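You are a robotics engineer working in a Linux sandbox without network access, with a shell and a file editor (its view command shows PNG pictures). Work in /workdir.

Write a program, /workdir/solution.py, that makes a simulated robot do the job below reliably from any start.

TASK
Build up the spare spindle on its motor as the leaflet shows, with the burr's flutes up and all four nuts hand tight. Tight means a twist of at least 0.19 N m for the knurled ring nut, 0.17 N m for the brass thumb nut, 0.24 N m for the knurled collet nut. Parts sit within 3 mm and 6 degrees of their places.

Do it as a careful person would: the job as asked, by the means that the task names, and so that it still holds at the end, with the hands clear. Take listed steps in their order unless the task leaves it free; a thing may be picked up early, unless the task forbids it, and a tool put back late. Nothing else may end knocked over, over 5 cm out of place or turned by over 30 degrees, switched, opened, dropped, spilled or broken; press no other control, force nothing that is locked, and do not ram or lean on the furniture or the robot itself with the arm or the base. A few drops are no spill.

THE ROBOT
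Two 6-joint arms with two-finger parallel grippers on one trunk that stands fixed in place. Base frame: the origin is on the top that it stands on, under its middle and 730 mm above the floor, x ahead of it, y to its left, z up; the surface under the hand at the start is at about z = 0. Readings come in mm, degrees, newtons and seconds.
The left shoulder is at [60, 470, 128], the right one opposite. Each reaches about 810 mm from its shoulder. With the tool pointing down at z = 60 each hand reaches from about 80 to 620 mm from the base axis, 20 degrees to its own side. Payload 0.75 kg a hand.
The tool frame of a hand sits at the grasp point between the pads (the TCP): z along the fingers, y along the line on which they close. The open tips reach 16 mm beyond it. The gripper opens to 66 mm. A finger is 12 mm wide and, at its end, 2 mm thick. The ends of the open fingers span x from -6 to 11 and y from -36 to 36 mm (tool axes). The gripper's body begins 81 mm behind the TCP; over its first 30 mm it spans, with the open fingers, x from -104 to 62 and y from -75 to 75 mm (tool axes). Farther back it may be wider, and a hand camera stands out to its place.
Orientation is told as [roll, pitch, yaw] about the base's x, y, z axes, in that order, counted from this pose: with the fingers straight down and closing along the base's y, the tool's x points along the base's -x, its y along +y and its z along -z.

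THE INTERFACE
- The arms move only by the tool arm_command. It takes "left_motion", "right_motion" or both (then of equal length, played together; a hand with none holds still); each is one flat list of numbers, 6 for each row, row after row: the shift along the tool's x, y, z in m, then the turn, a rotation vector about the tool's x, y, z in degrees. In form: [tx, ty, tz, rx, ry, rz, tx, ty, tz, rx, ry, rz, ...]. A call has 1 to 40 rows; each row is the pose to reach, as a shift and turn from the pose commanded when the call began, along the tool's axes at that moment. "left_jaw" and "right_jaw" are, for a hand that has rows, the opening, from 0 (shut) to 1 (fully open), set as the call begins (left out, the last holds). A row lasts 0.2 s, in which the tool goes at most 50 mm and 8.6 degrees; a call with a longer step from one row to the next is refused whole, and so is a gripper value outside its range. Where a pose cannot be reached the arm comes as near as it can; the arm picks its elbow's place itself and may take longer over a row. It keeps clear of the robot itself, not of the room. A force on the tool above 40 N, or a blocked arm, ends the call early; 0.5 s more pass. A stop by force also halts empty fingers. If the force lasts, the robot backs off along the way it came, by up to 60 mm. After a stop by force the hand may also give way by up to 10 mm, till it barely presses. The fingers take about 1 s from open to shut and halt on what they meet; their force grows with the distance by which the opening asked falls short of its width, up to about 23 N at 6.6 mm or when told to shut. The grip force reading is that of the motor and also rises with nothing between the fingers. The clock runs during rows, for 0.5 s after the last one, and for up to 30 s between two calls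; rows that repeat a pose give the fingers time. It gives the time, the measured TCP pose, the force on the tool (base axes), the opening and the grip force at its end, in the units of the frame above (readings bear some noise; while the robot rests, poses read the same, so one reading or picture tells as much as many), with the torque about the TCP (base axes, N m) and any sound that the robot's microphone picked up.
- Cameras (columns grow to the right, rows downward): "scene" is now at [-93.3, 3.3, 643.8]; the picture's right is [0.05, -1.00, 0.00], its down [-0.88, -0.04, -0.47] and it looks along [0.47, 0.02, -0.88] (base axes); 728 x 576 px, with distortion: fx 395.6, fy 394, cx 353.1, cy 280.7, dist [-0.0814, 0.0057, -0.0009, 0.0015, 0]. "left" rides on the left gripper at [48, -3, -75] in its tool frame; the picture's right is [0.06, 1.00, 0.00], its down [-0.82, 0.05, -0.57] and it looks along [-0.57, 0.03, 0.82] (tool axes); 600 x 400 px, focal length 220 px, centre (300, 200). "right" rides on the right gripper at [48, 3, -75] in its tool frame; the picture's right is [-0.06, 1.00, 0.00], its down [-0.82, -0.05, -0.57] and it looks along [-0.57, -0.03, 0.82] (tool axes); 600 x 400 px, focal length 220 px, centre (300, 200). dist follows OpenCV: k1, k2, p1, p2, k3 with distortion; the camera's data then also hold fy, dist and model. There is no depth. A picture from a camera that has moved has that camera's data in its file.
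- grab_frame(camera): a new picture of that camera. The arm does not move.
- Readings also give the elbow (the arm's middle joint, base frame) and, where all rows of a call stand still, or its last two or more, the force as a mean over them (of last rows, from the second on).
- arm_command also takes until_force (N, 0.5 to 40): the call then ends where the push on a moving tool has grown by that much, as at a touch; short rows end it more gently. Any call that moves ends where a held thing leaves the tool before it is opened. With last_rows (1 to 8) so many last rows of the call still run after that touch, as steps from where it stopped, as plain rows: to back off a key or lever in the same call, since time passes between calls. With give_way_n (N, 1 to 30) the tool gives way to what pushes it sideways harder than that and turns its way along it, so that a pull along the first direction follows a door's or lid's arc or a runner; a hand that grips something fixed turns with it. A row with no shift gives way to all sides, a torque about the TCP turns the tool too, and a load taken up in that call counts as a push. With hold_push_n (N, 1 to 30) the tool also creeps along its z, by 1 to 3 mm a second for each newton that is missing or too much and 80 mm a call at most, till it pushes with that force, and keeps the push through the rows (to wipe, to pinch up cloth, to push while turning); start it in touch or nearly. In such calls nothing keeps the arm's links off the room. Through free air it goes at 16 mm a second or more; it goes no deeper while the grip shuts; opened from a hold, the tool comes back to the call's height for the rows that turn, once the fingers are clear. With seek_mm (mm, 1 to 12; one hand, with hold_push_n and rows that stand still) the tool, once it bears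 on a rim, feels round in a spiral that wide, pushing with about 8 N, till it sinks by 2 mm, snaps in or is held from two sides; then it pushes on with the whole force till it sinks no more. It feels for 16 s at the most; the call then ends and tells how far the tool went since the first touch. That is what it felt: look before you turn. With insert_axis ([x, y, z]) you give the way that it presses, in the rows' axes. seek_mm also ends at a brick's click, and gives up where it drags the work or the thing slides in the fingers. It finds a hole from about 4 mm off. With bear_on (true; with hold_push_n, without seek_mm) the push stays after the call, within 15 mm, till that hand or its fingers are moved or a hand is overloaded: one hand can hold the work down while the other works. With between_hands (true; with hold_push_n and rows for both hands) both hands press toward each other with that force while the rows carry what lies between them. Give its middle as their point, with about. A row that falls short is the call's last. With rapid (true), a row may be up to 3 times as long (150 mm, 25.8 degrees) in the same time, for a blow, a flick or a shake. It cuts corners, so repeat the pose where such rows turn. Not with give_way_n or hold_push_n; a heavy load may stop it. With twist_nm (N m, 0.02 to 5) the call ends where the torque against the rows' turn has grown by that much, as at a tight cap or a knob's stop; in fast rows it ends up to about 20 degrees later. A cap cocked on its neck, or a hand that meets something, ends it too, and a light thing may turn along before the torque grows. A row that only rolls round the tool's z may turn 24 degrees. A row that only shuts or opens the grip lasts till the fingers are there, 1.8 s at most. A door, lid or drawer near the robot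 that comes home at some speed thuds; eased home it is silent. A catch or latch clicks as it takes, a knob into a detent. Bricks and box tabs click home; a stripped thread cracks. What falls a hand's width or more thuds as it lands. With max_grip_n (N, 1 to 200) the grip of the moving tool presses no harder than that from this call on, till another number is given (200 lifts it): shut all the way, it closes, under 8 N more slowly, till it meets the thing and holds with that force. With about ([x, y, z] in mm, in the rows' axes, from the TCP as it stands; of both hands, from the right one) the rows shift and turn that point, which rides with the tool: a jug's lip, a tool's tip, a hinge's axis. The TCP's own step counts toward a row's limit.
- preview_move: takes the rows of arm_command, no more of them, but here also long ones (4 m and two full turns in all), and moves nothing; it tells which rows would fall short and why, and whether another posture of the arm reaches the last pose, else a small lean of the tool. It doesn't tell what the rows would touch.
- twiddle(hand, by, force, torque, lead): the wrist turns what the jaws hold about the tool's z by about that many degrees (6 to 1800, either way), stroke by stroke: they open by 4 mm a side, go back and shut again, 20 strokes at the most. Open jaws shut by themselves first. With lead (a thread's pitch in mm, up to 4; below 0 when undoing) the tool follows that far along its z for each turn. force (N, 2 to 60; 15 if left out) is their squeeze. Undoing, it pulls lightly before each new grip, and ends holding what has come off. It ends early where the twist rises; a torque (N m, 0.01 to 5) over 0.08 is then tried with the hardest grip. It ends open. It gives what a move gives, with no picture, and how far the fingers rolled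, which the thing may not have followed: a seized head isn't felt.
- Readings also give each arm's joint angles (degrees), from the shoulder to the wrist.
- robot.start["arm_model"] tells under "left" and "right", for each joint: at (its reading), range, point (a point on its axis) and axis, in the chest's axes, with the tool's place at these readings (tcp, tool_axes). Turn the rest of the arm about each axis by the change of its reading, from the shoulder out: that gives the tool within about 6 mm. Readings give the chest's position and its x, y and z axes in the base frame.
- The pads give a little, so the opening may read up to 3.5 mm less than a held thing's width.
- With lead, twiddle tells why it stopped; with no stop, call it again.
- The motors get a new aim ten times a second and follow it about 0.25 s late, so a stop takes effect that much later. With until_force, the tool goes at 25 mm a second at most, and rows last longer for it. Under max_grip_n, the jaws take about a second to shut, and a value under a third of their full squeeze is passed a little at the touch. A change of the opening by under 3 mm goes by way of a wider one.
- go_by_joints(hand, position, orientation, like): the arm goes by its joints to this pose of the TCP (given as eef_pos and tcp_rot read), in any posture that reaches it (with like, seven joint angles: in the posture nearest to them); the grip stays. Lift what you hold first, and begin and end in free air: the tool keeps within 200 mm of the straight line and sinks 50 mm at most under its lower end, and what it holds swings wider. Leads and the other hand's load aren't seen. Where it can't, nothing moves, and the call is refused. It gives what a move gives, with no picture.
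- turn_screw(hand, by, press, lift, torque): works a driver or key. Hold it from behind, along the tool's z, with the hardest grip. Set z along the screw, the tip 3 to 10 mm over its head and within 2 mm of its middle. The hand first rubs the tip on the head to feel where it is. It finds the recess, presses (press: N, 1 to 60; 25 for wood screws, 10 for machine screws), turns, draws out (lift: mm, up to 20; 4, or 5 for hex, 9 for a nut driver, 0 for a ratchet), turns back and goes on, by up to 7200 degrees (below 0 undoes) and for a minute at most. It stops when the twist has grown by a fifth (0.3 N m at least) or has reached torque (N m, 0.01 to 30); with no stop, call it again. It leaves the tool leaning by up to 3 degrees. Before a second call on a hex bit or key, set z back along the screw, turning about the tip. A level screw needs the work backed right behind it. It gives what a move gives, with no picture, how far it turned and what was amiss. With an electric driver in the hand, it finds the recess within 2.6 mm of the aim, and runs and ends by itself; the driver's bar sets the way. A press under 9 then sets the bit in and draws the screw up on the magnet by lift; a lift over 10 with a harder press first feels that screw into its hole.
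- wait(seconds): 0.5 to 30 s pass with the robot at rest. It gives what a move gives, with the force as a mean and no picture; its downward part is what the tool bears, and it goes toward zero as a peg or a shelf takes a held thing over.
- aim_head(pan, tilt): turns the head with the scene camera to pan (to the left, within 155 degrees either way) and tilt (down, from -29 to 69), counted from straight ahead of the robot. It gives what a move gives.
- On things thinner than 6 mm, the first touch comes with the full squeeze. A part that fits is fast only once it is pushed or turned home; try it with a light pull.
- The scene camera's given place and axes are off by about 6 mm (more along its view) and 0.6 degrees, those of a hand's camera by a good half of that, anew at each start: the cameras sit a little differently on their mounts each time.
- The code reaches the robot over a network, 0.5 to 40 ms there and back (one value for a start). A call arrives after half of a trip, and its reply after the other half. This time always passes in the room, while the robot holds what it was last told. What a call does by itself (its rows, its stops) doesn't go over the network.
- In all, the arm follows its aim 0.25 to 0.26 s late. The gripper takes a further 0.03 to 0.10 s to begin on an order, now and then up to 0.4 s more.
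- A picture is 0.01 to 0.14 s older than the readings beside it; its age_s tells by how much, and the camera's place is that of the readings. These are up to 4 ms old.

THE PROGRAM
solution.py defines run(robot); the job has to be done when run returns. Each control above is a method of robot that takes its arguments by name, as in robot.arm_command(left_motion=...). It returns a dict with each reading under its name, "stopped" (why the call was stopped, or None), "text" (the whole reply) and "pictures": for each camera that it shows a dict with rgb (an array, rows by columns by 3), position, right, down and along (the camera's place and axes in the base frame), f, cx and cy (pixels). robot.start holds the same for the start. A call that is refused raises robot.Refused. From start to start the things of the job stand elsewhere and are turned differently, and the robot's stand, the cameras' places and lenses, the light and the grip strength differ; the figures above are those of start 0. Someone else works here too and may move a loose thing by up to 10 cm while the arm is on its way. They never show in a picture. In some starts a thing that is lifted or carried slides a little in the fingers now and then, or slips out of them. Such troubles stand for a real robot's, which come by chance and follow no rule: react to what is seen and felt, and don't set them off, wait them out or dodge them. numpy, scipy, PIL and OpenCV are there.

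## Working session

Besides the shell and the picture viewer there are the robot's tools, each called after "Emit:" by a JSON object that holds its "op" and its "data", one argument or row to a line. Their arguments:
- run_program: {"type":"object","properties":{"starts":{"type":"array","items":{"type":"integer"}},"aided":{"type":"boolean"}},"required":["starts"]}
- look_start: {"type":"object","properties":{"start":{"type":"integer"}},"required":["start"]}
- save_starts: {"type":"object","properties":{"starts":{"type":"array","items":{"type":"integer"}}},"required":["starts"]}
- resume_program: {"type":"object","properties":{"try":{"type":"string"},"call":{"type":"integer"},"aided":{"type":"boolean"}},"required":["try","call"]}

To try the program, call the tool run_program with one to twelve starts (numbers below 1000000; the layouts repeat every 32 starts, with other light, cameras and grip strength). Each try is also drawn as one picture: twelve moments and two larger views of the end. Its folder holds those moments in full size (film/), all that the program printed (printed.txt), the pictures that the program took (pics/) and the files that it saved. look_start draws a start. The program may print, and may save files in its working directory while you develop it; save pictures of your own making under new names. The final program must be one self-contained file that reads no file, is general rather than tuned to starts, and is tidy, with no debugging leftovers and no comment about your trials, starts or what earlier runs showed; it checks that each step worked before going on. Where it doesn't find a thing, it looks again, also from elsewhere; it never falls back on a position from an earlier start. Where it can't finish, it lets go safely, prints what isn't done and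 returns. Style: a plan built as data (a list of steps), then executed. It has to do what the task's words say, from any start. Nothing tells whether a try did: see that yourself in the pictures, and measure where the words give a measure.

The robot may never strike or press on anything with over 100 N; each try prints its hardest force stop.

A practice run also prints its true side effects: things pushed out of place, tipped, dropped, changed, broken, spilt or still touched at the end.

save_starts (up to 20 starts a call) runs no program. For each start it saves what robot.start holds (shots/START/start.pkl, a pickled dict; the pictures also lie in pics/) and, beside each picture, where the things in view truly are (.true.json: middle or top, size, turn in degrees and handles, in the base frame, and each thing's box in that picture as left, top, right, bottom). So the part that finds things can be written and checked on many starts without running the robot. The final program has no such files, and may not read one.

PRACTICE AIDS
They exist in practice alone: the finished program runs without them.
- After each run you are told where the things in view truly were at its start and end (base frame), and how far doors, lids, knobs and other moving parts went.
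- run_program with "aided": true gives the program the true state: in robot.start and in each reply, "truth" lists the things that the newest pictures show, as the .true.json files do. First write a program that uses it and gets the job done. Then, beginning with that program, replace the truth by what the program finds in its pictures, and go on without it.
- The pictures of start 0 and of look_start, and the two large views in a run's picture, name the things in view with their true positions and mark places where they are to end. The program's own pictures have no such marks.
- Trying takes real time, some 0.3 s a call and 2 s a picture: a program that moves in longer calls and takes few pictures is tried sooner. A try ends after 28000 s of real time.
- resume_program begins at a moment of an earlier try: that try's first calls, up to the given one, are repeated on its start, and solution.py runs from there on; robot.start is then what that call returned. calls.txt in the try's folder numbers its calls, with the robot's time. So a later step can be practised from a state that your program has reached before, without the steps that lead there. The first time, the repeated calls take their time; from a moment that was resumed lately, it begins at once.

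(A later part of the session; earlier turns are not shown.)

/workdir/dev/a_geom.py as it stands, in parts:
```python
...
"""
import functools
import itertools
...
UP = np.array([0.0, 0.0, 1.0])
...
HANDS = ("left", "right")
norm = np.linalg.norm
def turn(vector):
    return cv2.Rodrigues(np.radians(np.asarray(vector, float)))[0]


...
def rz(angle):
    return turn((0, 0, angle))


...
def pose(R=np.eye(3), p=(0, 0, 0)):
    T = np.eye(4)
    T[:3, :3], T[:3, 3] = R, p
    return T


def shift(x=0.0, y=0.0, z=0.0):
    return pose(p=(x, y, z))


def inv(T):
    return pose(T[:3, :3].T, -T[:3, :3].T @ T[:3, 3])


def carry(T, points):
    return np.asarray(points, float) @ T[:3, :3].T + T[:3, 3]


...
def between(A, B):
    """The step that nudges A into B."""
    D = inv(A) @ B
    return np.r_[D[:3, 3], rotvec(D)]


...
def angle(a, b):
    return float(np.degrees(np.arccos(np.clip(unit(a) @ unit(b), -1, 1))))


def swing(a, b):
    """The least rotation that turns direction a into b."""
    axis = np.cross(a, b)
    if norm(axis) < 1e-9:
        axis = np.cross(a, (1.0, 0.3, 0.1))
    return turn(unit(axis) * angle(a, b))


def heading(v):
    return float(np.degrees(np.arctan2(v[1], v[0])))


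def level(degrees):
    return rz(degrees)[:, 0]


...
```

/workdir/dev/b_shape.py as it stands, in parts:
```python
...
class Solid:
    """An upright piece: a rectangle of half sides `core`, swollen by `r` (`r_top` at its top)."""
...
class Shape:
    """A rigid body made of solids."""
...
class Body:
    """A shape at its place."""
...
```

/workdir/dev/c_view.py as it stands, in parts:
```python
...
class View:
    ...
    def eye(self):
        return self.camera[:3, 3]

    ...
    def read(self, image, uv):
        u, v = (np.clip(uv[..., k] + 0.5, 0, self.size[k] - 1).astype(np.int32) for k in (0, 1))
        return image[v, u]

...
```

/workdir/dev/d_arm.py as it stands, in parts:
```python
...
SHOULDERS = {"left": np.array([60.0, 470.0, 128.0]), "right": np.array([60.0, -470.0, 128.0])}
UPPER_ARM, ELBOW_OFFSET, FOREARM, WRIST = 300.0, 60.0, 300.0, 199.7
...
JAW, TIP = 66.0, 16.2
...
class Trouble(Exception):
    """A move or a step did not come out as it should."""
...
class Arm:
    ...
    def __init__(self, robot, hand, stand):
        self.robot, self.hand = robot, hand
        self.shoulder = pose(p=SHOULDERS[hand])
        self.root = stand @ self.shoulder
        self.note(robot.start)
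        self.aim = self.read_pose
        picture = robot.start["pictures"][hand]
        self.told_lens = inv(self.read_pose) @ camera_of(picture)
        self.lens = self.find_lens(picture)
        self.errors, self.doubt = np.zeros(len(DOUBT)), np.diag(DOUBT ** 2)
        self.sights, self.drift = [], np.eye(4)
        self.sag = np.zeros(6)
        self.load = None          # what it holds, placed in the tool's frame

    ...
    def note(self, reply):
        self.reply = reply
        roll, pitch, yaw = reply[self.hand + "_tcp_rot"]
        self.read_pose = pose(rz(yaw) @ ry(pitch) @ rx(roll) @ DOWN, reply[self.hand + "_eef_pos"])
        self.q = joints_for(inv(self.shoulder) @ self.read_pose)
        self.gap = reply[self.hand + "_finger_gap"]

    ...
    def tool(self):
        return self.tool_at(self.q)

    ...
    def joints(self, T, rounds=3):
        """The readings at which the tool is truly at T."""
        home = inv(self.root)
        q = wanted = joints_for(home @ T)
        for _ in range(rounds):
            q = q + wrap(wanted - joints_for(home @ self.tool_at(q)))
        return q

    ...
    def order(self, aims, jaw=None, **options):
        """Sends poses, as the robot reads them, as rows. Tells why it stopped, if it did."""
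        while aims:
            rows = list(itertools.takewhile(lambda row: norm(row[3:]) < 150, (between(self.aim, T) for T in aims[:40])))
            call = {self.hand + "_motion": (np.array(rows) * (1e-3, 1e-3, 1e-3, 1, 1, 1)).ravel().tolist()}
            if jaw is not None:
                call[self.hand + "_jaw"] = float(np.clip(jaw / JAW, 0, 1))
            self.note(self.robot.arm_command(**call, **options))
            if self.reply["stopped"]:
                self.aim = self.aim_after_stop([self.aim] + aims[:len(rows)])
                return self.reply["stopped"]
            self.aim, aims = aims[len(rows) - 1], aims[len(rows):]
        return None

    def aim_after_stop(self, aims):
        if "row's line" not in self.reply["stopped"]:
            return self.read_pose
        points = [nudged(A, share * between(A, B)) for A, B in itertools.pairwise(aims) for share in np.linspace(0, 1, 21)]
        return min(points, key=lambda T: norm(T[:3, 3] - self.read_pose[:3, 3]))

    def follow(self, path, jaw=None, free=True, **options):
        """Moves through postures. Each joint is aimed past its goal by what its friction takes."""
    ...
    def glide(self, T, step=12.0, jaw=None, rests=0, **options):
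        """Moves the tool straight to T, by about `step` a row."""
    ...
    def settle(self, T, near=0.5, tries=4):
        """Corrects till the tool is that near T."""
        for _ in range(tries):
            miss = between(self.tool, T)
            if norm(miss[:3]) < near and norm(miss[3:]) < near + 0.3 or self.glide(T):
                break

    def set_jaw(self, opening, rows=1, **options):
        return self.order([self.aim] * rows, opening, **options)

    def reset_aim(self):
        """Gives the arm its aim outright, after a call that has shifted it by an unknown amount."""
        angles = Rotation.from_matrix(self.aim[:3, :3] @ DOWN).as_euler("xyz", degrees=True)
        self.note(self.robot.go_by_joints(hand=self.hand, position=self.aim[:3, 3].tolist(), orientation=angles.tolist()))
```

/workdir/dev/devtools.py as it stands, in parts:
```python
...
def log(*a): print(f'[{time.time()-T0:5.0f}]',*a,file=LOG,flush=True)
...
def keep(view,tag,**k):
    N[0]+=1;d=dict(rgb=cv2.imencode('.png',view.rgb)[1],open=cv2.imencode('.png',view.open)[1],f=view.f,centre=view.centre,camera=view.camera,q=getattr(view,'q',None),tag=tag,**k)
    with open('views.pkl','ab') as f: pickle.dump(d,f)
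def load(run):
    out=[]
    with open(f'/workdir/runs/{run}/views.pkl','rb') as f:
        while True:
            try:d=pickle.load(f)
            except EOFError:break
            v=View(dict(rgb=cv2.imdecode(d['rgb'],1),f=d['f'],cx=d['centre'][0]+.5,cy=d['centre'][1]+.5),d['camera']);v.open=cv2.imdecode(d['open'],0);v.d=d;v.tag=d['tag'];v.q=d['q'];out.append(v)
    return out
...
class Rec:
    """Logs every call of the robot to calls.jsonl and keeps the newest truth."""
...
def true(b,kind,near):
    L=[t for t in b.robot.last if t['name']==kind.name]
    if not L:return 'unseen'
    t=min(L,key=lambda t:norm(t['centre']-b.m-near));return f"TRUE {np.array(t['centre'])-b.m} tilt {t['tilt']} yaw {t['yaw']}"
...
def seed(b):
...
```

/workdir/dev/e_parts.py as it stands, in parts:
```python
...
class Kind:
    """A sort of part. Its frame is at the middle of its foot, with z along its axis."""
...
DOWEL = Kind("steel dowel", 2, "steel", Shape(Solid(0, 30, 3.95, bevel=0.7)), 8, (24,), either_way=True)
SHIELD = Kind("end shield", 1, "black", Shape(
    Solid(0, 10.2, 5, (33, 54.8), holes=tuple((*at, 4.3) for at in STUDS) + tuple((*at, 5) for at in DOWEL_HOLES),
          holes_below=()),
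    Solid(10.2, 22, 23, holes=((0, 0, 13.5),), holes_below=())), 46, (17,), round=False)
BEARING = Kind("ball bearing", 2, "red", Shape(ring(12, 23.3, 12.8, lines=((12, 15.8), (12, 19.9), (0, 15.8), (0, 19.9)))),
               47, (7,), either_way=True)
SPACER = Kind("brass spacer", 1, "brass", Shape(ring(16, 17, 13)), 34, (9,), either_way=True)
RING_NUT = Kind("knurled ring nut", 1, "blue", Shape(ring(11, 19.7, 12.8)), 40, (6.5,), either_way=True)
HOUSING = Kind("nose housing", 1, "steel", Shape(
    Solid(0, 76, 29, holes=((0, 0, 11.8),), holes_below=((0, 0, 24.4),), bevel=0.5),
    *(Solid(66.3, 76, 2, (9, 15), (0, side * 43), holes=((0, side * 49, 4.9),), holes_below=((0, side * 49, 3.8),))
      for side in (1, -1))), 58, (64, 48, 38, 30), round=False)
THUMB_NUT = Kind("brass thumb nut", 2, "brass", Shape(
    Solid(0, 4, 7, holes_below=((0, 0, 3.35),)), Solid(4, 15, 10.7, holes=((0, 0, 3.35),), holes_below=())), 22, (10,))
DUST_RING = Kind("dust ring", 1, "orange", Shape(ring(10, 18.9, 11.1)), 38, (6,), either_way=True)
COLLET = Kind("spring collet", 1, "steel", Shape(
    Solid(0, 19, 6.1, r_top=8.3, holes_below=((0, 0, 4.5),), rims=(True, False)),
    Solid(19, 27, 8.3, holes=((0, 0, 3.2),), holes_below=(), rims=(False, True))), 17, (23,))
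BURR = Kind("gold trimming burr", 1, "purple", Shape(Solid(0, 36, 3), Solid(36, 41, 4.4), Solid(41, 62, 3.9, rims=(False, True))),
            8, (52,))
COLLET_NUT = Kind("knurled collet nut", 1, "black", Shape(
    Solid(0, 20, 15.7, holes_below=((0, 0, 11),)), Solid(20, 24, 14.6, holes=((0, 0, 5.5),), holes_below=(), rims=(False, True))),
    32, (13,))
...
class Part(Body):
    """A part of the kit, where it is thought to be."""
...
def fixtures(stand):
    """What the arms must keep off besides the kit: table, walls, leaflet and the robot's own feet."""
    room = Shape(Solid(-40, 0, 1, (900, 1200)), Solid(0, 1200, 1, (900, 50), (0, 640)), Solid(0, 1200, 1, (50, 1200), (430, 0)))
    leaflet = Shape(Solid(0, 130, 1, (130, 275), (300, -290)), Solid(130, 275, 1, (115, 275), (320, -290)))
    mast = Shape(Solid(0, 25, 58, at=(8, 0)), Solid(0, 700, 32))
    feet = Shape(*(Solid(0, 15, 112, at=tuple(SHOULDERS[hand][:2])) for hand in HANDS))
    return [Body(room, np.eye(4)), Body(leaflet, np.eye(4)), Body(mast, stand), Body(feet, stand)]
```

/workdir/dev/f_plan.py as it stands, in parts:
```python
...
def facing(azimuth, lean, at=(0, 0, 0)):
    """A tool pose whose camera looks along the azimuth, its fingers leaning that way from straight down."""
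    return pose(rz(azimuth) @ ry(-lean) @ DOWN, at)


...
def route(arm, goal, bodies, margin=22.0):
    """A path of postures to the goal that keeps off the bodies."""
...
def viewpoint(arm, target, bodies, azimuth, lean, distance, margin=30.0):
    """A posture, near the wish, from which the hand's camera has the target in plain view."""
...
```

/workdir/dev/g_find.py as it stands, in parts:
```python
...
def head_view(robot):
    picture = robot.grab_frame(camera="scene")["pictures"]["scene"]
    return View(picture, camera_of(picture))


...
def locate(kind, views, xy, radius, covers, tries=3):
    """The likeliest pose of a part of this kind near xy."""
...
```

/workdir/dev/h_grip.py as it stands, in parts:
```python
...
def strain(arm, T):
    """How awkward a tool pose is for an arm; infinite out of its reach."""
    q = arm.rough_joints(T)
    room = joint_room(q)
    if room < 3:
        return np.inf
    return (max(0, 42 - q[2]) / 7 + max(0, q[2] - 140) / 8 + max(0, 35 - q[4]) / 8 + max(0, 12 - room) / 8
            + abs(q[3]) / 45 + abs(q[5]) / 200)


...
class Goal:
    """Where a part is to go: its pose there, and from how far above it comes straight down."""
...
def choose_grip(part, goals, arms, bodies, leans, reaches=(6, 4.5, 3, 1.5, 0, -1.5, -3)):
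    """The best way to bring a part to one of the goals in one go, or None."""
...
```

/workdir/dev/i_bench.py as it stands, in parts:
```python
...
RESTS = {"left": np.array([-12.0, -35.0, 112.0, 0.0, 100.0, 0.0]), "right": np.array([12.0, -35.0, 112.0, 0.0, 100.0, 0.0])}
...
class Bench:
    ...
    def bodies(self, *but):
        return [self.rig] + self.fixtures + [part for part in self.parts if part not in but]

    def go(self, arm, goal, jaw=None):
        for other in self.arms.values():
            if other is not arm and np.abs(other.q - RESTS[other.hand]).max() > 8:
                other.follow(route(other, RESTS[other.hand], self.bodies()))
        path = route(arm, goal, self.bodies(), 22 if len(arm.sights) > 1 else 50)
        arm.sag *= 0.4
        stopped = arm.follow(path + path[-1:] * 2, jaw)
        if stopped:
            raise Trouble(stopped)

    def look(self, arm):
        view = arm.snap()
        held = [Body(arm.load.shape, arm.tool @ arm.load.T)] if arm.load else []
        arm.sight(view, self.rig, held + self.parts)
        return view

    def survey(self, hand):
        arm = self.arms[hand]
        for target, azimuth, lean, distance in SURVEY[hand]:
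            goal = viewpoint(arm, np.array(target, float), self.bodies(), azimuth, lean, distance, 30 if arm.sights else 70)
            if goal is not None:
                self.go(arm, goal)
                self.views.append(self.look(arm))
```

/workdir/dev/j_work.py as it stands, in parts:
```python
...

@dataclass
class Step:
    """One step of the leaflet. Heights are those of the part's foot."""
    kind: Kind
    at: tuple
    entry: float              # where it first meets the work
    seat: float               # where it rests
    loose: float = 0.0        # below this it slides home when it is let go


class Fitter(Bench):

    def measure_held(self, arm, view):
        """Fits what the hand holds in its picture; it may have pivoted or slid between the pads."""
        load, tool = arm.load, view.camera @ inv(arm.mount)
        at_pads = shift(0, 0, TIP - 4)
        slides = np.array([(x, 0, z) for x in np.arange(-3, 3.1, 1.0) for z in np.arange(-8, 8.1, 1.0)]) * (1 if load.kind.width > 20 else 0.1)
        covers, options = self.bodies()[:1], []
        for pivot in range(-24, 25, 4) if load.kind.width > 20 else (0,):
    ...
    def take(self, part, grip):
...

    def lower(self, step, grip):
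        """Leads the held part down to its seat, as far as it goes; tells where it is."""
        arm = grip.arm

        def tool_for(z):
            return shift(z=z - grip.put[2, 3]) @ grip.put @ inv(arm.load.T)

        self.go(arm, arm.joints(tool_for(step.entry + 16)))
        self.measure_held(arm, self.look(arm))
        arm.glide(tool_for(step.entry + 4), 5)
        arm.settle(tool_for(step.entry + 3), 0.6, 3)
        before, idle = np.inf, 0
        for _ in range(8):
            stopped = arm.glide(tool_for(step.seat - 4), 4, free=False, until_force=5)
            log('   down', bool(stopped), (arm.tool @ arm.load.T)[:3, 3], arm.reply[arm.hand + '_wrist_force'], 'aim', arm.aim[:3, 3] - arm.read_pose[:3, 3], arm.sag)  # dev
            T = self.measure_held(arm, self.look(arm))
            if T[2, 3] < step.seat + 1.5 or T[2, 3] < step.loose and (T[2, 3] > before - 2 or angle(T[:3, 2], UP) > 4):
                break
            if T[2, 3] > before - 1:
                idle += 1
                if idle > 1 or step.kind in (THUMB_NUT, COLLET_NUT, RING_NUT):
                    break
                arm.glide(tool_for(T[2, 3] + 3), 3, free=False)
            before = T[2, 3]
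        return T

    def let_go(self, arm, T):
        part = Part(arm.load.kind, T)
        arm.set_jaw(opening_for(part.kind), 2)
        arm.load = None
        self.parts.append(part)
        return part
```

```bash
cd /workdir/dev
python - <<'E'
s=open('d_arm.py').read()
s=s.replace('''        self.sag = np.zeros(6)
''','''        self.sag, self.was_stopped = np.zeros(6), False
''')
s=s.replace('''            if self.reply["stopped"]:
                self.aim = self.aim_after_stop([self.aim] + aims[:len(rows)])
                return self.reply["stopped"]
''','''            if "out of reach" in self.reply["text"]:
                self.aim = self.read_pose
                self.reset_aim()
                raise Trouble(f"the {self.hand} arm fell short of its way")
            if self.reply["stopped"]:
                self.aim, self.was_stopped = self.aim_after_stop([self.aim] + aims[:len(rows)]), True
                return self.reply["stopped"]
''')
s=s.replace('''    def set_jaw(self''','''    def steered(self, point, xy):
        """The tool's pose if the wrist alone, which has least friction, bends to bring a point of the tool over xy."""
        T = self.tool
        wrist = carry(T, (0, 0, -WRIST))
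        lever = carry(T, point) - wrist
        return pose(p=wrist) @ pose(swing(lever, np.r_[xy - wrist[:2], lever[2]])) @ pose(p=-wrist) @ T

    def steer(self, point, xy, near=0.35, tries=4):
        for _ in range(tries):
            if norm(carry(self.tool, point)[:2] - xy) < near:
                break
            self.glide(self.steered(point, xy))

    def roll(self, degrees, sink=0.0, rate=23.5, jaw=None, **options):
        """Turns the tool about its own axis, by the last joint alone."""
        rows = math.ceil(abs(degrees) / rate)
        return self.order([self.aim @ pose(rz(degrees * k / rows), (0, 0, sink * k / rows)) for k in range(1, rows + 1)],
                          jaw, **options)

    def set_jaw(self''')
s=s.replace('''        self.note(self.robot.go_by_joints(hand=self.hand, position=self.aim[:3, 3].tolist(), orientation=angles.tolist()))
''','''        with contextlib.suppress(self.robot.Refused):
            self.note(self.robot.go_by_joints(hand=self.hand, position=self.aim[:3, 3].tolist(), orientation=angles.tolist()))
            self.was_stopped = False
''')
s=s.replace("norm(row[3:]) < 150","norm(row[3:]) < 178")
open('d_arm.py','w').write(s)
s=open('a_geom.py').read().replace("import functools","import contextlib\nimport functools");open('a_geom.py','w').write(s)
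s=open('i_bench.py').read()
s=s.replace('''        path = route(arm, goal, self.bodies(), 22''','''        if arm.was_stopped:
            arm.reset_aim()
        path = route(arm, goal, self.bodies(), 22''')
open('i_bench.py','w').write(s)
s=open('e_parts.py').read()
s=s.replace("feet = Shape(*(Solid(0, 15, 112, at=tuple(SHOULDERS[hand][:2])) for hand in HANDS))","feet = Shape(*(Solid(0, top, r, at=tuple(SHOULDERS[hand][:2])) for hand in HANDS for top, r in ((15, 112), (110, 80))))")
open('e_parts.py','w').write(s)
s=open('h_grip.py').read()
s=s.replace("+ abs(q[3]) / 45 + abs(q[5]) / 200)","+ abs(q[3]) / 45 + abs(q[5]) / 200 + max(0, abs(q[5]) - 100) / 20)")
open('h_grip.py','w').write(s)
s=open('j_work.py').read()
a=s.index('@dataclass\nclass Step');b=s.index('class Fitter')
s=s[:a]+'''@dataclass
class Step:
    """One step of the leaflet. Heights are those of the part's foot."""
    kind: Kind
    at: tuple
    ledges: tuple             # where it may catch on its way down
    seat: float               # where it rests
    loose: float = 0.0        # below this it slides home when it is let go
    guide: float = 0.0        # the height on the part that has to be led best


'''+s[b:]
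a=s.index('    def lower(');b=s.index('    def let_go')
s=s[:a]+'''    def lower(self, step, grip):
        """Leads the held part down to its seat, as far as it goes; tells where it is."""
        arm = grip.arm

        def tool_for(z):
            return shift(z=z - grip.put[2, 3]) @ grip.put @ inv(arm.load.T)

        def height():
            return (arm.tool @ arm.load.T)[2, 3]

        self.go(arm, arm.joints(tool_for(step.ledges[0] + 18)))
        self.measure_held(arm, self.look(arm))
        arm.glide(tool_for(step.ledges[0] + 11), 5)
        stalls, pecks, sag = 0, 0, arm.sag
        while (z := height()) > step.seat - 1.5:
            guide, xy = carry(arm.load.T, (0, 0, step.guide)), np.array(step.at, float)
            ledge = max([ledge for ledge in step.ledges if ledge < z + 4] + [step.seat])
            if z > ledge + 14 and not stalls:
                depth = z - ledge - 9
                arm.glide(tool_for(z - depth), 5, free=False, until_force=7)
            else:
                depth = 2.5 + 1.5 * stalls
                arm.glide(shift(z=-depth) @ arm.steered(guide, xy), free=z > step.ledges[0] + 3)
            log('   down', round(z - height(), 1), carry(arm.tool, guide)[:2] - xy, round(height(), 1), arm.reply[arm.hand + '_wrist_force'], round(angle((arm.tool @ arm.load.T)[:3, 2], UP), 1))  # dev
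            stalls = stalls + 1 if z - height() < 0.7 else 0
            if stalls > 1:
                T = self.measure_held(arm, self.look(arm))
                if T[2, 3] < step.seat + 1.5 or pecks > 3:
                    return T
                stalls, pecks = 0, pecks + 1
                arm.glide(tool_for(T[2, 3] + 4), 3, free=False)
                arm.steer(carry(arm.load.T, (0, 0, step.guide)), xy)
                log('   peck', carry(arm.tool, guide)[:2] - xy, round(height(), 1))  # dev
        return arm.tool @ arm.load.T

'''+s[b:]
open('j_work.py','w').write(s)
E
cat > ../solution.py <<'E'
import sys,os;sys.path.insert(0,'/workdir/dev')
from devtools import *
SH=Step(SHIELD,(0,0),(216.5,190.5,164.5),94.1,106)
A=[Step(COLLET,(0,0),(216.5,),201.5,205),Step(BURR,(0,0),(228,),201,205),Step(COLLET_NUT,(0,0),(243,),212,215,20)]
B=[SH,Step(HOUSING,(0,0),(216.5,146,124),104,108,68),Step(THUMB_NUT,(0,49),(190.5,),186),Step(THUMB_NUT,(0,-49),(190.5,),186),Step(DUST_RING,(0,0),(216.5,),180,200)]
C=[SH,Step(BEARING,(0,0),(216.5,164.5),116,166),Step(SPACER,(0,0),(216.5,164.5),128,166),Step(BEARING,(0,0),(216.5,164.5),144,166),Step(RING_NUT,(0,0),(216.5,164.5),161,168)]
D=[Step(DOWEL,(28,28),(94.1,),82),Step(DOWEL,(-28,-28),(94.1,),82),Step(DUST_RING,(0,0),(216.5,),200,200)]
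MOTOR=Kind('spindle motor',1,1,1,1,1)
def screw(b,arm,kind,part,xy,lead):
    h=arm.hand;tip=np.array([0,0,TIP-3.]);z0=arm.tool[2,3];tz=lambda:arm.reply[h+'_wrist_torque']
    arm.load=None;first=True
    for k in range(14):
        if not first or arm.gap>kind.width+2:
            arm.set_jaw(kind.width+7);arm.roll(-130-arm.q[5])
            if arm.was_stopped:arm.reset_aim()
            v=b.look(arm);keep(v,'t');log('     ',true(b,kind,part.middle),true(b,MOTOR,part.middle))
            T=arm.tool;T=pose(swing(T[:3,2],-UP)@T[:3,:3],(*xy,z0))
            if norm(between(T,arm.tool)[2:5])>1.5:arm.glide(T)
            arm.steer(tip,xy,.5,3);arm.set_jaw(0)
        first=False
        q=arm.q;before=tz();stop=arm.roll(130-q[5],twist_nm=0.1)
        log('  roll',round(arm.q[5]-q[5]),carry(arm.tool,tip)-(*xy,0),arm.gap,arm.reply[h+'_wrist_force'],before,tz(),arm.reply['time'],stop)
        z0-=lead*(arm.q[5]-q[5])/360
        if stop and arm.q[5]<100:
            for i in range(14):
                q=arm.q;arm.roll(4);log('    more',round(arm.q[5]-q[5],1),tz(),arm.gap)
                if abs(tz()[2])>.6:break
            v=b.look(arm);log('     ',true(b,kind,part.middle),true(b,MOTOR,part.middle))
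            if abs(tz()[2])>.15:break
    arm.set_jaw(kind.width+7);arm.roll(-arm.q[5]);arm.reset_aim()
def run(robot):
    s=int(os.getcwd().split('start')[-1]);STEPS={0:A,1:A,8:D,33:D,27:C,32:B}[s]
    robot=Rec(robot);b=Fitter(robot);b.fixtures.pop(1)
    b.fixtures.append(Body(Shape(Solid(0,130,1,(100,275),(310,-290)),Solid(130,275,1,(90,275),(330,-290))),np.eye(4)))
    for h in HANDS: b.arms[h].follow(route(b.arms[h],RESTS[h],b.bodies()))
    keep(head_view(robot),'scene')
    for h in HANDS: b.survey(h)
    for v in b.views: keep(v,'survey')
    seed(b)
    for step in STEPS:
      kind=step.kind;log('==',kind.name,'call',robot.n);g=None
      for attempt in range(3):
        G=[(g,p) for p in b.parts if p.kind is kind and not p.fitted and (g:=choose_grip(p,[Goal(shift(*step.at,step.seat+1),step.ledges[0]-step.seat)],b.arms.values(),b.bodies(p),{l:(abs(l-20)/30)**2 for l in range(0,71,10)} if kind is not THUMB_NUT else {0:0}))]
        if not G:log('no grip');g=None;break
        g,part=min(G,key=lambda e:e[0].cost);log('  grip',g.arm.hand,round(g.cost,1),round(angle(g.take[:3,2],-UP)),g.hold[:3,3],g.arm.joints(g.take),g.arm.joints(g.put@inv(g.hold)))
        try:b.take(part,g);break
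        except Moved as e:
            log('moved',e);b.go(g.arm,RESTS[g.arm.hand],JAW);robot.grab_frame(camera='scene');t=min([t for t in robot.last if t['name']==kind.name],key=lambda t:norm(t['centre']-b.m-part.middle));p=np.array(t['centre'])-b.m
            b.parts.remove(part);q=viewpoint(g.arm,p,b.bodies(),heading(p-g.arm.root[:3,3]),10,200);b.go(g.arm,q,JAW);b.parts.insert(0,locate(kind,[b.look(g.arm)],p[:2],3,[b.rig]))
      if not g:continue
      arm=g.arm;T=b.lower(step,g)
      if STEPS is D:
        for i in range(4):
            log(' again');arm.glide(shift(z=38)@arm.tool,5,free=False);T=b.lower(step,g)
      if kind is THUMB_NUT:
        part=Part(kind,T);screw(b,arm,kind,part,np.array(step.at,float),1.0);b.parts.append(part)
      else:part=b.let_go(arm,T)
      part.fitted=True;part.T=shift(*step.at,step.seat if kind in(SHIELD,BEARING,SPACER,HOUSING) else T[2,3])
      T=arm.tool;az=heading(-arm.root[:3,3]);lean=angle(T[:3,2],-UP)
      arm.glide(T@shift(z=-18),6,free=False)
      arm.glide(pose(turn(np.cross(level(az),UP)*max(0,20-lean))@T[:3,:3],carry(T,(0,0,-35))+(0,0,15 if kind in (BURR,COLLET_NUT) else 0)),8,rests=2,free=False)
      v=b.look(arm);keep(v,'after',bodies=[(kind.name,part.T)]);log('  after',true(b,kind,part.middle),arm.reply['time'])
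      if kind in(RING_NUT,COLLET_NUT):
        z=min([t for t in robot.last if t['name']==kind.name],key=lambda t:1)['centre'][2]
        if z<100:break
        arm=b.arms['left'];az=heading(-arm.root[:3,3]);T=facing(az,0,(0,0,z-3+TIP+(3 if kind is COLLET_NUT else 0)))
        b.go(arm,arm.joints(facing(az,15,(0,0,T[2,3]+30))),JAW);v=b.look(arm);keep(v,'a');log(arm.q)
        arm.glide(shift(z=8)@T,6,jaw=kind.width+12);arm.glide(T,3);arm.settle(T,1,2);log(between(T,arm.tool),arm.q)
        screw(b,arm,kind,part,np.zeros(2),1.5)
        arm.glide(facing(az,15,(0,0,T[2,3]+30)),8,jaw=JAW,rests=2);keep(b.look(arm),'after')
E
```

```text
(no output)
```

Emit:
{"op": "run_program", "data": {
  "starts": [0,1,8,27,32],
  "aided": true
}}

```text
start 0: the program crashed; ended at 151 s after 130 calls; force stops 0; side effects: none; picture: runs/014_start0/film.png
truly, at the start (base frame, mm): steel dowel middle [431.0, 133.0, 15.0], turned -173.0 degrees; steel dowel middle [237.0, -265.0, 27.0], turned 54.0 degrees; end shield middle [315.0, 195.0, 23.0], turned -90.0 degrees; ball bearing middle [369.0, 316.0, 18.0], turned 41.0 degrees; ball bearing middle [275.0, 453.0, 6.0], turned -129.0 degrees; brass spacer middle [421.0, 240.0, 8.0], turned 28.0 degrees; nose housing middle [188.0, 225.0, 50.0], turned 150.0 degrees; dust ring middle [342.0, 41.0, 17.0], turned 95.0 degrees; spring collet middle [280.0, -180.0, 26.0], turned -89.0 degrees; gold trimming burr middle [335.0, -260.0, 43.0], turned -90.0 degrees; knurled ring nut middle [182.0, -289.0, 18.0], turned 91.0 degrees; brass thumb nut middle [255.0, -350.0, 8.0], turned 137.0 degrees; brass thumb nut middle [179.0, -66.0, 20.0], turned -8.0 degrees; knurled collet nut middle [370.0, -34.0,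 24.0], turned -29.0 degrees; spindle motor middle [240.0, 30.0, 114.0], turned -90.0 degrees; spindle kit board middle [255.0, 30.0, 12.0], turned -90.0 degrees
truly, at the end (base frame, mm): steel dowel middle [431.0, 133.0, 15.0], turned -173.0 degrees; steel dowel middle [237.0, -265.0, 27.0], turned 54.0 degrees; end shield middle [315.0, 195.0, 23.0], turned -90.0 degrees; ball bearing middle [369.0, 316.0, 18.0], turned 41.0 degrees; ball bearing middle [275.0, 453.0, 6.0], turned -129.0 degrees; brass spacer middle [421.0, 240.0, 8.0], turned 28.0 degrees; nose housing middle [188.0, 225.0, 50.0], turned 150.0 degrees; dust ring middle [342.0, 41.0, 17.0], turned 95.0 degrees; spring collet middle [240.0, 30.0, 215.0], turned -50.0 degrees; gold trimming burr middle [241.0, 30.0, 233.0], turned -50.0 degrees; knurled ring nut middle [182.0, -289.0, 18.0], turned 91.0 degrees; brass thumb nut middle [255.0, -350.0, 8.0], turned 137.0 degrees; brass thumb nut middle [179.0, -66.0, 20.0], turned -8.0 degrees; knurled collet nut middle [362.0, -47.0, 28.0], turned -56.0 degrees; spindle motor middle [240.0, 30.0, 114.0], turned -90.0 degrees; spindle kit board middle [255.0, 30.0, 12.0], turned -90.0 degrees
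Traceback (most recent call last):
  File "solution.py", line 51, in run
    arm=g.arm;T=b.lower(step,g)
                ~~~~~~~^^^^^^^^
  File "/workdir/dev/j_work.py", line 80, in lower
    self.go(arm, arm.joints(tool_for(step.ledges[0] + 18)))
    ~~~~~~~^^^^^^^^^^^^^^^^^^^^^^^^^^^^^^^^^^^^^^^^^^^^^^^^
  File "/workdir/dev/i_bench.py", line 46, in go
    raise Trouble(stopped)
d_arm.Trouble: stopped in row 8 (left hand): the held thing left the tool; the commanded pose is now the measured one

start 1: the program ran to its end; ended at 213 s after 164 calls; force stops 0; side effects: none; picture: runs/014_start1/film.png
truly, at the start (base frame, mm): steel dowel middle [136.0, -78.0, 27.0], turned 6.0 degrees; steel dowel middle [343.0, -168.0, 15.0], turned 131.0 degrees; end shield middle [374.0, 355.0, 18.0], turned 79.0 degrees; ball bearing middle [273.0, 408.0, 6.0], turned 73.0 degrees; ball bearing middle [29.0, 247.0, 6.0], turned -31.0 degrees; brass spacer middle [295.0, 223.0, 20.0], turned -62.0 degrees; nose housing middle [185.0, 181.0, 50.0], turned -12.0 degrees; dust ring middle [238.0, -216.0, 17.0], turned 77.0 degrees; spring collet middle [105.0, -288.0, 26.0], turned -154.0 degrees; gold trimming burr middle [285.0, -260.0, 43.0], turned -90.0 degrees; knurled ring nut middle [156.0, -238.0, 18.0], turned 24.0 degrees; brass thumb nut middle [229.0, -331.0, 8.0], turned 84.0 degrees; brass thumb nut middle [283.0, -301.0, 20.0], turned -143.0 degrees; knurled collet nut middle [107.0, -176.0, 24.0], turned -152.0 degrees; spindle motor middle [190.0, 30.0, 114.0], turned -90.0 degrees; spindle leaflet middle [471.0, -202.0, 133.0], turned -91.0 degrees
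truly, at the end (base frame, mm): steel dowel middle [136.0, -78.0, 27.0], turned 6.0 degrees; steel dowel middle [343.0, -168.0, 15.0], turned 131.0 degrees; end shield middle [374.0, 355.0, 18.0], turned 79.0 degrees; ball bearing middle [273.0, 408.0, 6.0], turned 73.0 degrees; ball bearing middle [29.0, 247.0, 6.0], turned -31.0 degrees; brass spacer middle [295.0, 223.0, 20.0], turned -62.0 degrees; nose housing middle [185.0, 181.0, 50.0], turned -12.0 degrees; dust ring middle [238.0, -216.0, 17.0], turned 77.0 degrees; spring collet middle [190.0, 30.0, 215.0], turned 132.0 degrees; gold trimming burr middle [190.0, 30.0, 233.0], turned -56.0 degrees; knurled ring nut middle [156.0, -238.0, 18.0], turned 24.0 degrees; brass thumb nut middle [229.0, -331.0, 8.0], turned 84.0 degrees; brass thumb nut middle [283.0, -301.0, 20.0], turned -143.0 degrees; knurled collet nut middle [190.0, 30.0, 220.0], turned 179.0 degrees; spindle motor middle [190.0, 30.0, 114.0], turned -90.0 degrees; spindle kit board middle [205.0, 30.0, 12.0], turned -90.0 degrees

start 8: the program ran to its end; ended at 358 s after 348 calls; force stops 0; side effects: none; picture: runs/014_start8/film.png
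truly, at the start (base frame, mm): steel dowel middle [411.0, 91.0, 27.0], turned -40.0 degrees; steel dowel middle [190.0, 34.0, 27.0], turned -67.0 degrees; end shield middle [365.0, 195.0, 23.0], turned -90.0 degrees; ball bearing middle [88.0, 208.0, 6.0], turned 95.0 degrees; ball bearing middle [474.0, 347.0, 6.0], turned 135.0 degrees; brass spacer middle [245.0, 360.0, 20.0], turned -175.0 degrees; nose housing middle [224.0, 238.0, 50.0], turned -178.0 degrees; dust ring middle [193.0, 89.0, 17.0], turned 83.0 degrees; spring collet middle [327.0, -279.0, 26.0], turned 85.0 degrees; gold trimming burr middle [385.0, -260.0, 43.0], turned -90.0 degrees; knurled ring nut middle [460.0, 208.0, 6.0], turned 16.0 degrees; brass thumb nut middle [447.0, 53.0, 8.0], turned 146.0 degrees; brass thumb nut middle [429.0, -94.0, 20.0], turned -18.0 degrees; knurled collet nut middle [401.0, -342.0, 12.0], turned -120.0 degrees; spindle motor middle [290.0, 30.0, 114.0], turned -90.0 degrees; spindle kit board middle [305.0, 30.0, 12.0], turned -90.0 degrees
truly, at the end (base frame, mm): steel dowel middle [318.0, 58.0, 97.0], turned -141.0 degrees; steel dowel middle [262.0, 2.0, 97.0], turned -122.0 degrees; end shield middle [365.0, 195.0, 23.0], turned -90.0 degrees; ball bearing middle [88.0, 208.0, 6.0], turned 95.0 degrees; ball bearing middle [474.0, 347.0, 6.0], turned 135.0 degrees; brass spacer middle [245.0, 360.0, 20.0], turned -175.0 degrees; nose housing middle [224.0, 238.0, 50.0], turned -178.0 degrees; dust ring middle [290.0, 30.0, 169.0], turned 73.0 degrees; spring collet middle [327.0, -279.0, 26.0], turned 85.0 degrees; gold trimming burr middle [385.0, -260.0, 43.0], turned -90.0 degrees; knurled ring nut middle [460.0, 208.0, 6.0], turned 16.0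 degrees; brass thumb nut middle [447.0, 53.0, 8.0], turned 146.0 degrees; brass thumb nut middle [429.0, -94.0, 20.0], turned -18.0 degrees; knurled collet nut middle [401.0, -342.0, 12.0], turned -120.0 degrees; spindle motor middle [290.0, 30.0, 114.0], turned -90.0 degrees; spindle kit board middle [305.0, 30.0, 12.0], turned -90.0 degrees

start 27: the program crashed; ended at 197 s after 155 calls; force stops 0; side effects: none; picture: runs/014_start27/film.png
truly, at the start (base frame, mm): steel dowel middle [161.0, -106.0, 27.0], turned 17.0 degrees; steel dowel middle [258.0, -306.0, 27.0], turned -14.0 degrees; end shield middle [254.0, 341.0, 23.0], turned -33.0 degrees; ball bearing middle [384.0, 74.0, 6.0], turned -116.0 degrees; ball bearing middle [465.0, 233.0, 6.0], turned 87.0 degrees; brass spacer middle [37.0, 323.0, 8.0], turned 130.0 degrees; nose housing middle [100.0, 221.0, 50.0], turned -48.0 degrees; dust ring middle [332.0, -284.0, 17.0], turned 87.0 degrees; spring collet middle [134.0, -229.0, 26.0], turned 154.0 degrees; gold trimming burr middle [285.0, -260.0, 43.0], turned -90.0 degrees; knurled ring nut middle [331.0, -144.0, 18.0], turned 171.0 degrees; brass thumb nut middle [211.0, -131.0, 20.0], turned 106.0 degrees; brass thumb nut middle [230.0, -73.0, 20.0], turned -98.0 degrees; knurled collet nut middle [243.0, -264.0, 24.0], turned 37.0 degrees; spindle motor middle [190.0, 30.0, 114.0], turned -90.0 degrees; spindle kit board middle [205.0, 30.0, 12.0], turned -90.0 degrees
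truly, at the end (base frame, mm): steel dowel middle [161.0, -106.0, 27.0], turned 17.0 degrees; steel dowel middle [258.0, -306.0, 27.0], turned -14.0 degrees; end shield middle [191.0, 30.0, 105.0], turned -90.0 degrees; ball bearing middle [190.0, 29.0, 122.0], turned -95.0 degrees; ball bearing middle [465.0, 233.0, 6.0], turned 87.0 degrees; brass spacer middle [37.0, 323.0, 8.0], turned 130.0 degrees; nose housing middle [100.0, 221.0, 50.0], turned -48.0 degrees; dust ring middle [332.0, -284.0, 17.0], turned 87.0 degrees; spring collet middle [134.0, -229.0, 26.0], turned 154.0 degrees; gold trimming burr middle [285.0, -260.0, 43.0], turned -90.0 degrees; knurled ring nut middle [331.0, -144.0, 18.0], turned 171.0 degrees; brass thumb nut middle [211.0, -131.0, 20.0], turned 106.0 degrees; brass thumb nut middle [230.0, -73.0, 20.0], turned -98.0 degrees; knurled collet nut middle [243.0, -264.0, 24.0], turned 37.0 degrees; spindle motor middle [190.0, 30.0, 114.0], turned -90.0 degrees; spindle kit board middle [205.0, 30.0, 12.0], turned -90.0 degrees
Traceback (most recent call last):
  File "solution.py", line 46, in run
    try:b.take(part,g);break
        ~~~~~~^^^^^^^^
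  File "/workdir/dev/j_work.py", line 56, in take
    arm.glide(take @ shift(z=-9), jaw=opening_for(kind))
    ~~~~~~~~~^^^^^^^^^^^^^^^^^^^^^^^^^^^^^^^^^^^^^^^^^^^
  File "/workdir/dev/d_arm.py", line 299, in glide
    return self.follow(path + path[-1:] * rests, jaw, **options)
           ~~~~~~~~~~~^^^^^^^^^^^^^^^^^^^^^^^^^^^^^^^^^^^^^^^^^^
  File "/workdir/dev/d_arm.py", line 285, in follow
    stopped = self.order(aims[1:], jaw, **options)
  File "/workdir/dev/d_arm.py", line 258, in order
    raise Trouble(f"the {self.hand} arm fell short of its way")
d_arm.Trouble: the left arm fell short of its way

start 32: the program crashed; ended at 144 s after 116 calls; force stops 0; side effects: none; picture: runs/014_start32/film.png
truly, at the start (base frame, mm): steel dowel middle [431.0, 133.0, 15.0], turned -173.0 degrees; steel dowel middle [237.0, -265.0, 27.0], turned 54.0 degrees; end shield middle [315.0, 195.0, 23.0], turned -90.0 degrees; ball bearing middle [369.0, 316.0, 18.0], turned 41.0 degrees; ball bearing middle [275.0, 453.0, 6.0], turned -129.0 degrees; brass spacer middle [421.0, 240.0, 8.0], turned 28.0 degrees; nose housing middle [188.0, 225.0, 50.0], turned 150.0 degrees; dust ring middle [342.0, 41.0, 17.0], turned 95.0 degrees; spring collet middle [280.0, -180.0, 26.0], turned -89.0 degrees; gold trimming burr middle [335.0, -260.0, 43.0], turned -90.0 degrees; knurled ring nut middle [182.0, -289.0, 18.0], turned 91.0 degrees; brass thumb nut middle [255.0, -350.0, 8.0], turned 137.0 degrees; brass thumb nut middle [179.0, -66.0, 20.0], turned -8.0 degrees; knurled collet nut middle [370.0, -34.0, 24.0], turned -29.0 degrees; spindle motor middle [240.0, 30.0, 114.0], turned -90.0 degrees; spindle kit board middle [255.0, 30.0, 12.0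], turned -90.0 degrees
truly, at the end (base frame, mm): steel dowel middle [431.0, 133.0, 15.0], turned -173.0 degrees; steel dowel middle [237.0, -265.0, 27.0], turned 54.0 degrees; end shield middle [241.0, 30.0, 105.0], turned -90.0 degrees; ball bearing middle [369.0, 316.0, 18.0], turned 41.0 degrees; ball bearing middle [275.0, 453.0, 6.0], turned -129.0 degrees; brass spacer middle [421.0, 240.0, 8.0], turned 28.0 degrees; nose housing middle [188.0, 228.0, 50.0], turned 148.0 degrees; dust ring middle [342.0, 41.0, 17.0], turned 95.0 degrees; spring collet middle [280.0, -180.0, 26.0], turned -90.0 degrees; gold trimming burr middle [335.0, -260.0, 43.0], turned -90.0 degrees; knurled ring nut middle [182.0, -289.0, 18.0], turned 91.0 degrees; brass thumb nut middle [255.0, -350.0, 8.0], turned 137.0 degrees; brass thumb nut middle [179.0, -66.0, 20.0], turned -8.0 degrees; knurled collet nut middle [370.0, -34.0, 24.0], turned -29.0 degrees; spindle motor middle [240.0, 30.0, 114.0], turned -90.0 degrees; spindle kit board middle [255.0, 30.0, 12.0], turned -90.0 degrees
Traceback (most recent call last):
  File "solution.py", line 51, in run
    arm=g.arm;T=b.lower(step,g)
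                ~~~~~~~^^^^^^^^
  File "/workdir/dev/j_work.py", line 82, in lower
    arm.glide(tool_for(step.ledges[0] + 11), 5)
    ~~~~~~~~~^^^^^^^^^^^^^^^^^^^^^^^^^^^^^^^^^^
  File "/workdir/dev/d_arm.py", line 298, in glide
    raise Trouble(f"the {self.hand} arm cannot reach there")
d_arm.Trouble: the left arm cannot reach there
```

```bash
cd /workdir/runs; F='s/  */ /g; s/\[ /[/g; s/stopped in row.*): //; s/; the commanded.*//'; echo "--- 1"; sed -n '/== spring/,$p' 014_start1/log.txt | cut -c8-200 | sed "$F" | awk '/ down /{c++; if(c>0){printf "%s|", $0; next}} {print}' | sed 's/ down / /g; s/\[-\?[0-9.]*, -\?[0-9.]*, -\?[0-9.]*\] \([0-9.]*\)|/\1|/g' | cut -c1-700
```

```text
--- 1
 == spring collet call 26
 grip right 3.1 10 [4.99 -0. 32.85] [65.23 -20.92 149.5 12.28 51.51 -93.41] [75.23 26.89 50.62 0.16 92.65 -4.77]
 close right 0.91 [-0.13 2.04 0.01 0.04 0.14 0. ] 0.81 TRUE [-85. -318. 26.] tilt 0 yaw -154.0
 at [0.07 -0.63 -0.19 0.31 0.03 -0.19]
 shut 15.5
 held [-0.39 -0.38 -0.62 0.23 -0.98 -0.16] 0.8 foot [0.21 -1.84 237.53] 1.4 TRUE [0. -2. 251.] tilt 1 yaw 135.0
 1.9 [0.04 0.95] 226.3 0.3| 5.1 [0.23 1.08] 221.2 0.3| 3.3 [-0.06 0.04] 217.9 0.3| 3.9 [-0.38 -0.27] 214.0 0.6| 1.4 [-0.06 0.47] 212.6 0.5| 3.8 [0.02 0.27] 208.8 0.8| 1.1 [-0.18 0.15] 207.6 0.8| 3.0 [-0.09 -0.09] 204.6 1.0| 2.3 [-0.29 -0.32] 202.3 1.0| 0.5 [-0.27 -0.16] 201.8 0.7| -0.0 [-0.26 -0.11] 201.8 0.6| held [-0. -0.06 0.05 0.01 -0.14 -0.01] 0.75 foot [-0.13 -0.31 201.84] 0.6 TRUE [0. 0. 215.] tilt 2 yaw 135.0
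 after TRUE [0. 0. 215.] tilt 0 yaw 135.0 77.9
 == gold trimming burr call 52
 grip right 0.3 20 [19.79 -0. 59.06] [42.17 -12.3 137.51 2.14 34.84 -5.16] [74.79 18.98 59.31 1.18 81.79 -5.2 ]
 close right 0.98 [-0.6 0.03 0.14 -0.47 0.45 0. ] 0.88 TRUE [95. -290. 43.] tilt 0 yaw -90.0
 at [-0.36 0.68 0.17 -0.12 -0.14 -0.36]
 shut 6.9
 held [-0.24 -0.34 -0.27 -0.07 0.56 -0.19] 0.6 foot [-0.27 -1.77 248.73] 0.7 TRUE [0. -1. 280.] tilt 1 yaw -55.0
 2.6 [1.03 -0.21] 235.8 0.2| 2.7 [1.15 0.26] 233.1 0.2| 3.2 [0.85 -0.18] 229.8 0.2| 2.9 [0.36 -0.02] 226.9 0.2| 0.9 [-0.3 0.07] 226.0 0.1| 1.6 [-0.31 0.05] 224.4 0.1| 2.0 [-0.52 0.03] 222.4 0.2| 11.9 [-0.17 0.01] 210.5 0.2| 2.3 [-0.46 -0.22] 208.2 0.2| 2.6 [-0.44 -0.35] 205.6 0.2| 2.2 [-0.53 -0.07] 203.4 0.2| 2.2 [-0.71 0. ] 201.2 0.2| 0.4 [-0.68 0. ] 200.8 0.1| -0.0 [-0.72 0.01] 200.8 0.4| held [-0.03 -0.03 -0.04 -0.2 0.1 0.1 ] 0.52 foot [-0.68 -0.21 200.9 ] 0.2 TRUE [0. 0. 233.] tilt 2 yaw -56.0
 after TRUE [0. 1. 233.] tilt 0 yaw -56.0 109.8
 == knurled collet nut call 82
 grip right 0.9 10 [3.26 0. 23. ] [80.02 -3.64 135.12 2.34 38.64 -12.64] [75.26 26.94 50.45 0.13 92.65 -4.68]
 close right 0.83 [0.08 0.02 -0.1 0.02 -0.05 -0. ] 0.7 TRUE [-83. -206. 24.] tilt 0 yaw -152.0
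 at [-0.12 0.03 0.4 -0.01 -0.03 0.08]
 shut 31.2
 held [-1.36 -0.39 1.96 -0.08 0.81 -0.1 ] 0.66 foot [0.03 1.74 261.86] 0.5 TRUE [0. 0. 276.] tilt 0 yaw -162.0
 2.7 [0.87 -0.17] 248.6 0.7| 3.7 [0.04 -0.72] 244.9 0.6| 3.5 [0.54 -0.26] 241.4 0.6| 3.3 [-0.07 -0.8 ] 238.1 0.6| 18.0 [0.06 -0.29] 220.1 0.3| 1.9 [0.07 0.09] 218.2 0.3| 3.1 [-0.03 -0.45] 215.1 0.6| 1.1 [0.08 0.05] 214.0 0.3| 0.1 [-0.02 0.05] 213.9 0.2| 1.5 [-0.32 0.75] 212.4 0.3| 0.1 [-0.22 0.65] 212.3 0.3| 0.5 [-0.11 1.05] 211.8 0.4| held [-0.49 -0.22 0.47 0.08 1.28 -0.02] 0.67 foot [-0.05 1.39 211.2 ] 1.0 TRUE [0. 0. 225.] tilt 0 yaw -162.0
 after TRUE [0. 0. 225.] tilt 0 yaw -162.0 141.9
 [-73.29 10.26 70.01 -1.11 85.13 2.46]
 [0.1 0.03 -1.46 -0.06 0.02 -0.01] [-73.19 20.96 58.5 -1.2 100.9 2.68]
 TRUE [0. 0. 225.] tilt 0 yaw -162.0 TRUE [0. 0. 114.] tilt 0 yaw -90.0
 roll 259 [0.89 0.06 229.53] 30.3 [0.7, -1.6, 0.0] [0.19, 0.16, -0.02] [0.3, -0.04, 0.01] 164.7 None
 TRUE [0. 0. 224.] tilt 0 yaw -62.0 TRUE [0. 0. 114.] tilt 0 yaw -90.0
 roll 259 [-0.17 0.15 228.39] 31.1 [-1.1, -1.5, -0.9] [0.06, 0.08, -0.02] [0.27, 0.04, 0.0] 175.8 None
 TRUE [0. 0. 223.] tilt 0 yaw 39.0 TRUE [0. 0. 114.] tilt 0 yaw -90.0
 roll 259 [0.42 -0.03 227.37] 30.4 [-0.5, -2.4, 0.6] [0.05, 0.14, 0.05] [0.17, 0.01, 0.04] 186.2 None
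 TRUE [0. 0. 222.] tilt 0 yaw 141.0 TRUE [0. 0. 114.] tilt 0 yaw -90.0
 roll 259 [0.63 0. 225.74] 31.1 [-0.6, 0.5, -0.1] [0.1, 0.09, -0.03] [0.29, -0.06, 0.08] 195.6 None
 TRUE [0. 0. 221.] tilt 0 yaw -117.0 TRUE [0. 0. 114.] tilt 0 yaw -90.0
 # 150 arm_command the torque grew by the amount asked
 roll 50 [-0.22 -0.06 226.48] 30.7 [-0.2, 2.2, -0.4] [-0.06, 0.08, -0.01] [-0.14, 0.07, -0.11] 201.9 the torque grew by the amount asked
 more 2.8 [-0.25, 0.01, 0.07] 30.4
 more 3.2 [0.02, -0.02, 0.18] 30.4
 more 3.6 [-0.05, 0.05, 0.21] 30.3
 more 3.6 [0.14, 0.13, 0.25] 30.3
 more 3.6 [0.17, 0.08, 0.32] 30.3
 more 3.6 [-0.19, 0.0, 0.39] 30.3
 more 3.6 [0.02, -0.11, 0.49] 30.2
 more 3.3 [-0.19, 0.0, 0.62] 30.6
 TRUE [0. 0. 220.] tilt 0 yaw 179.0 TRUE [0. 0. 114.] tilt 0 yaw -90.0
```

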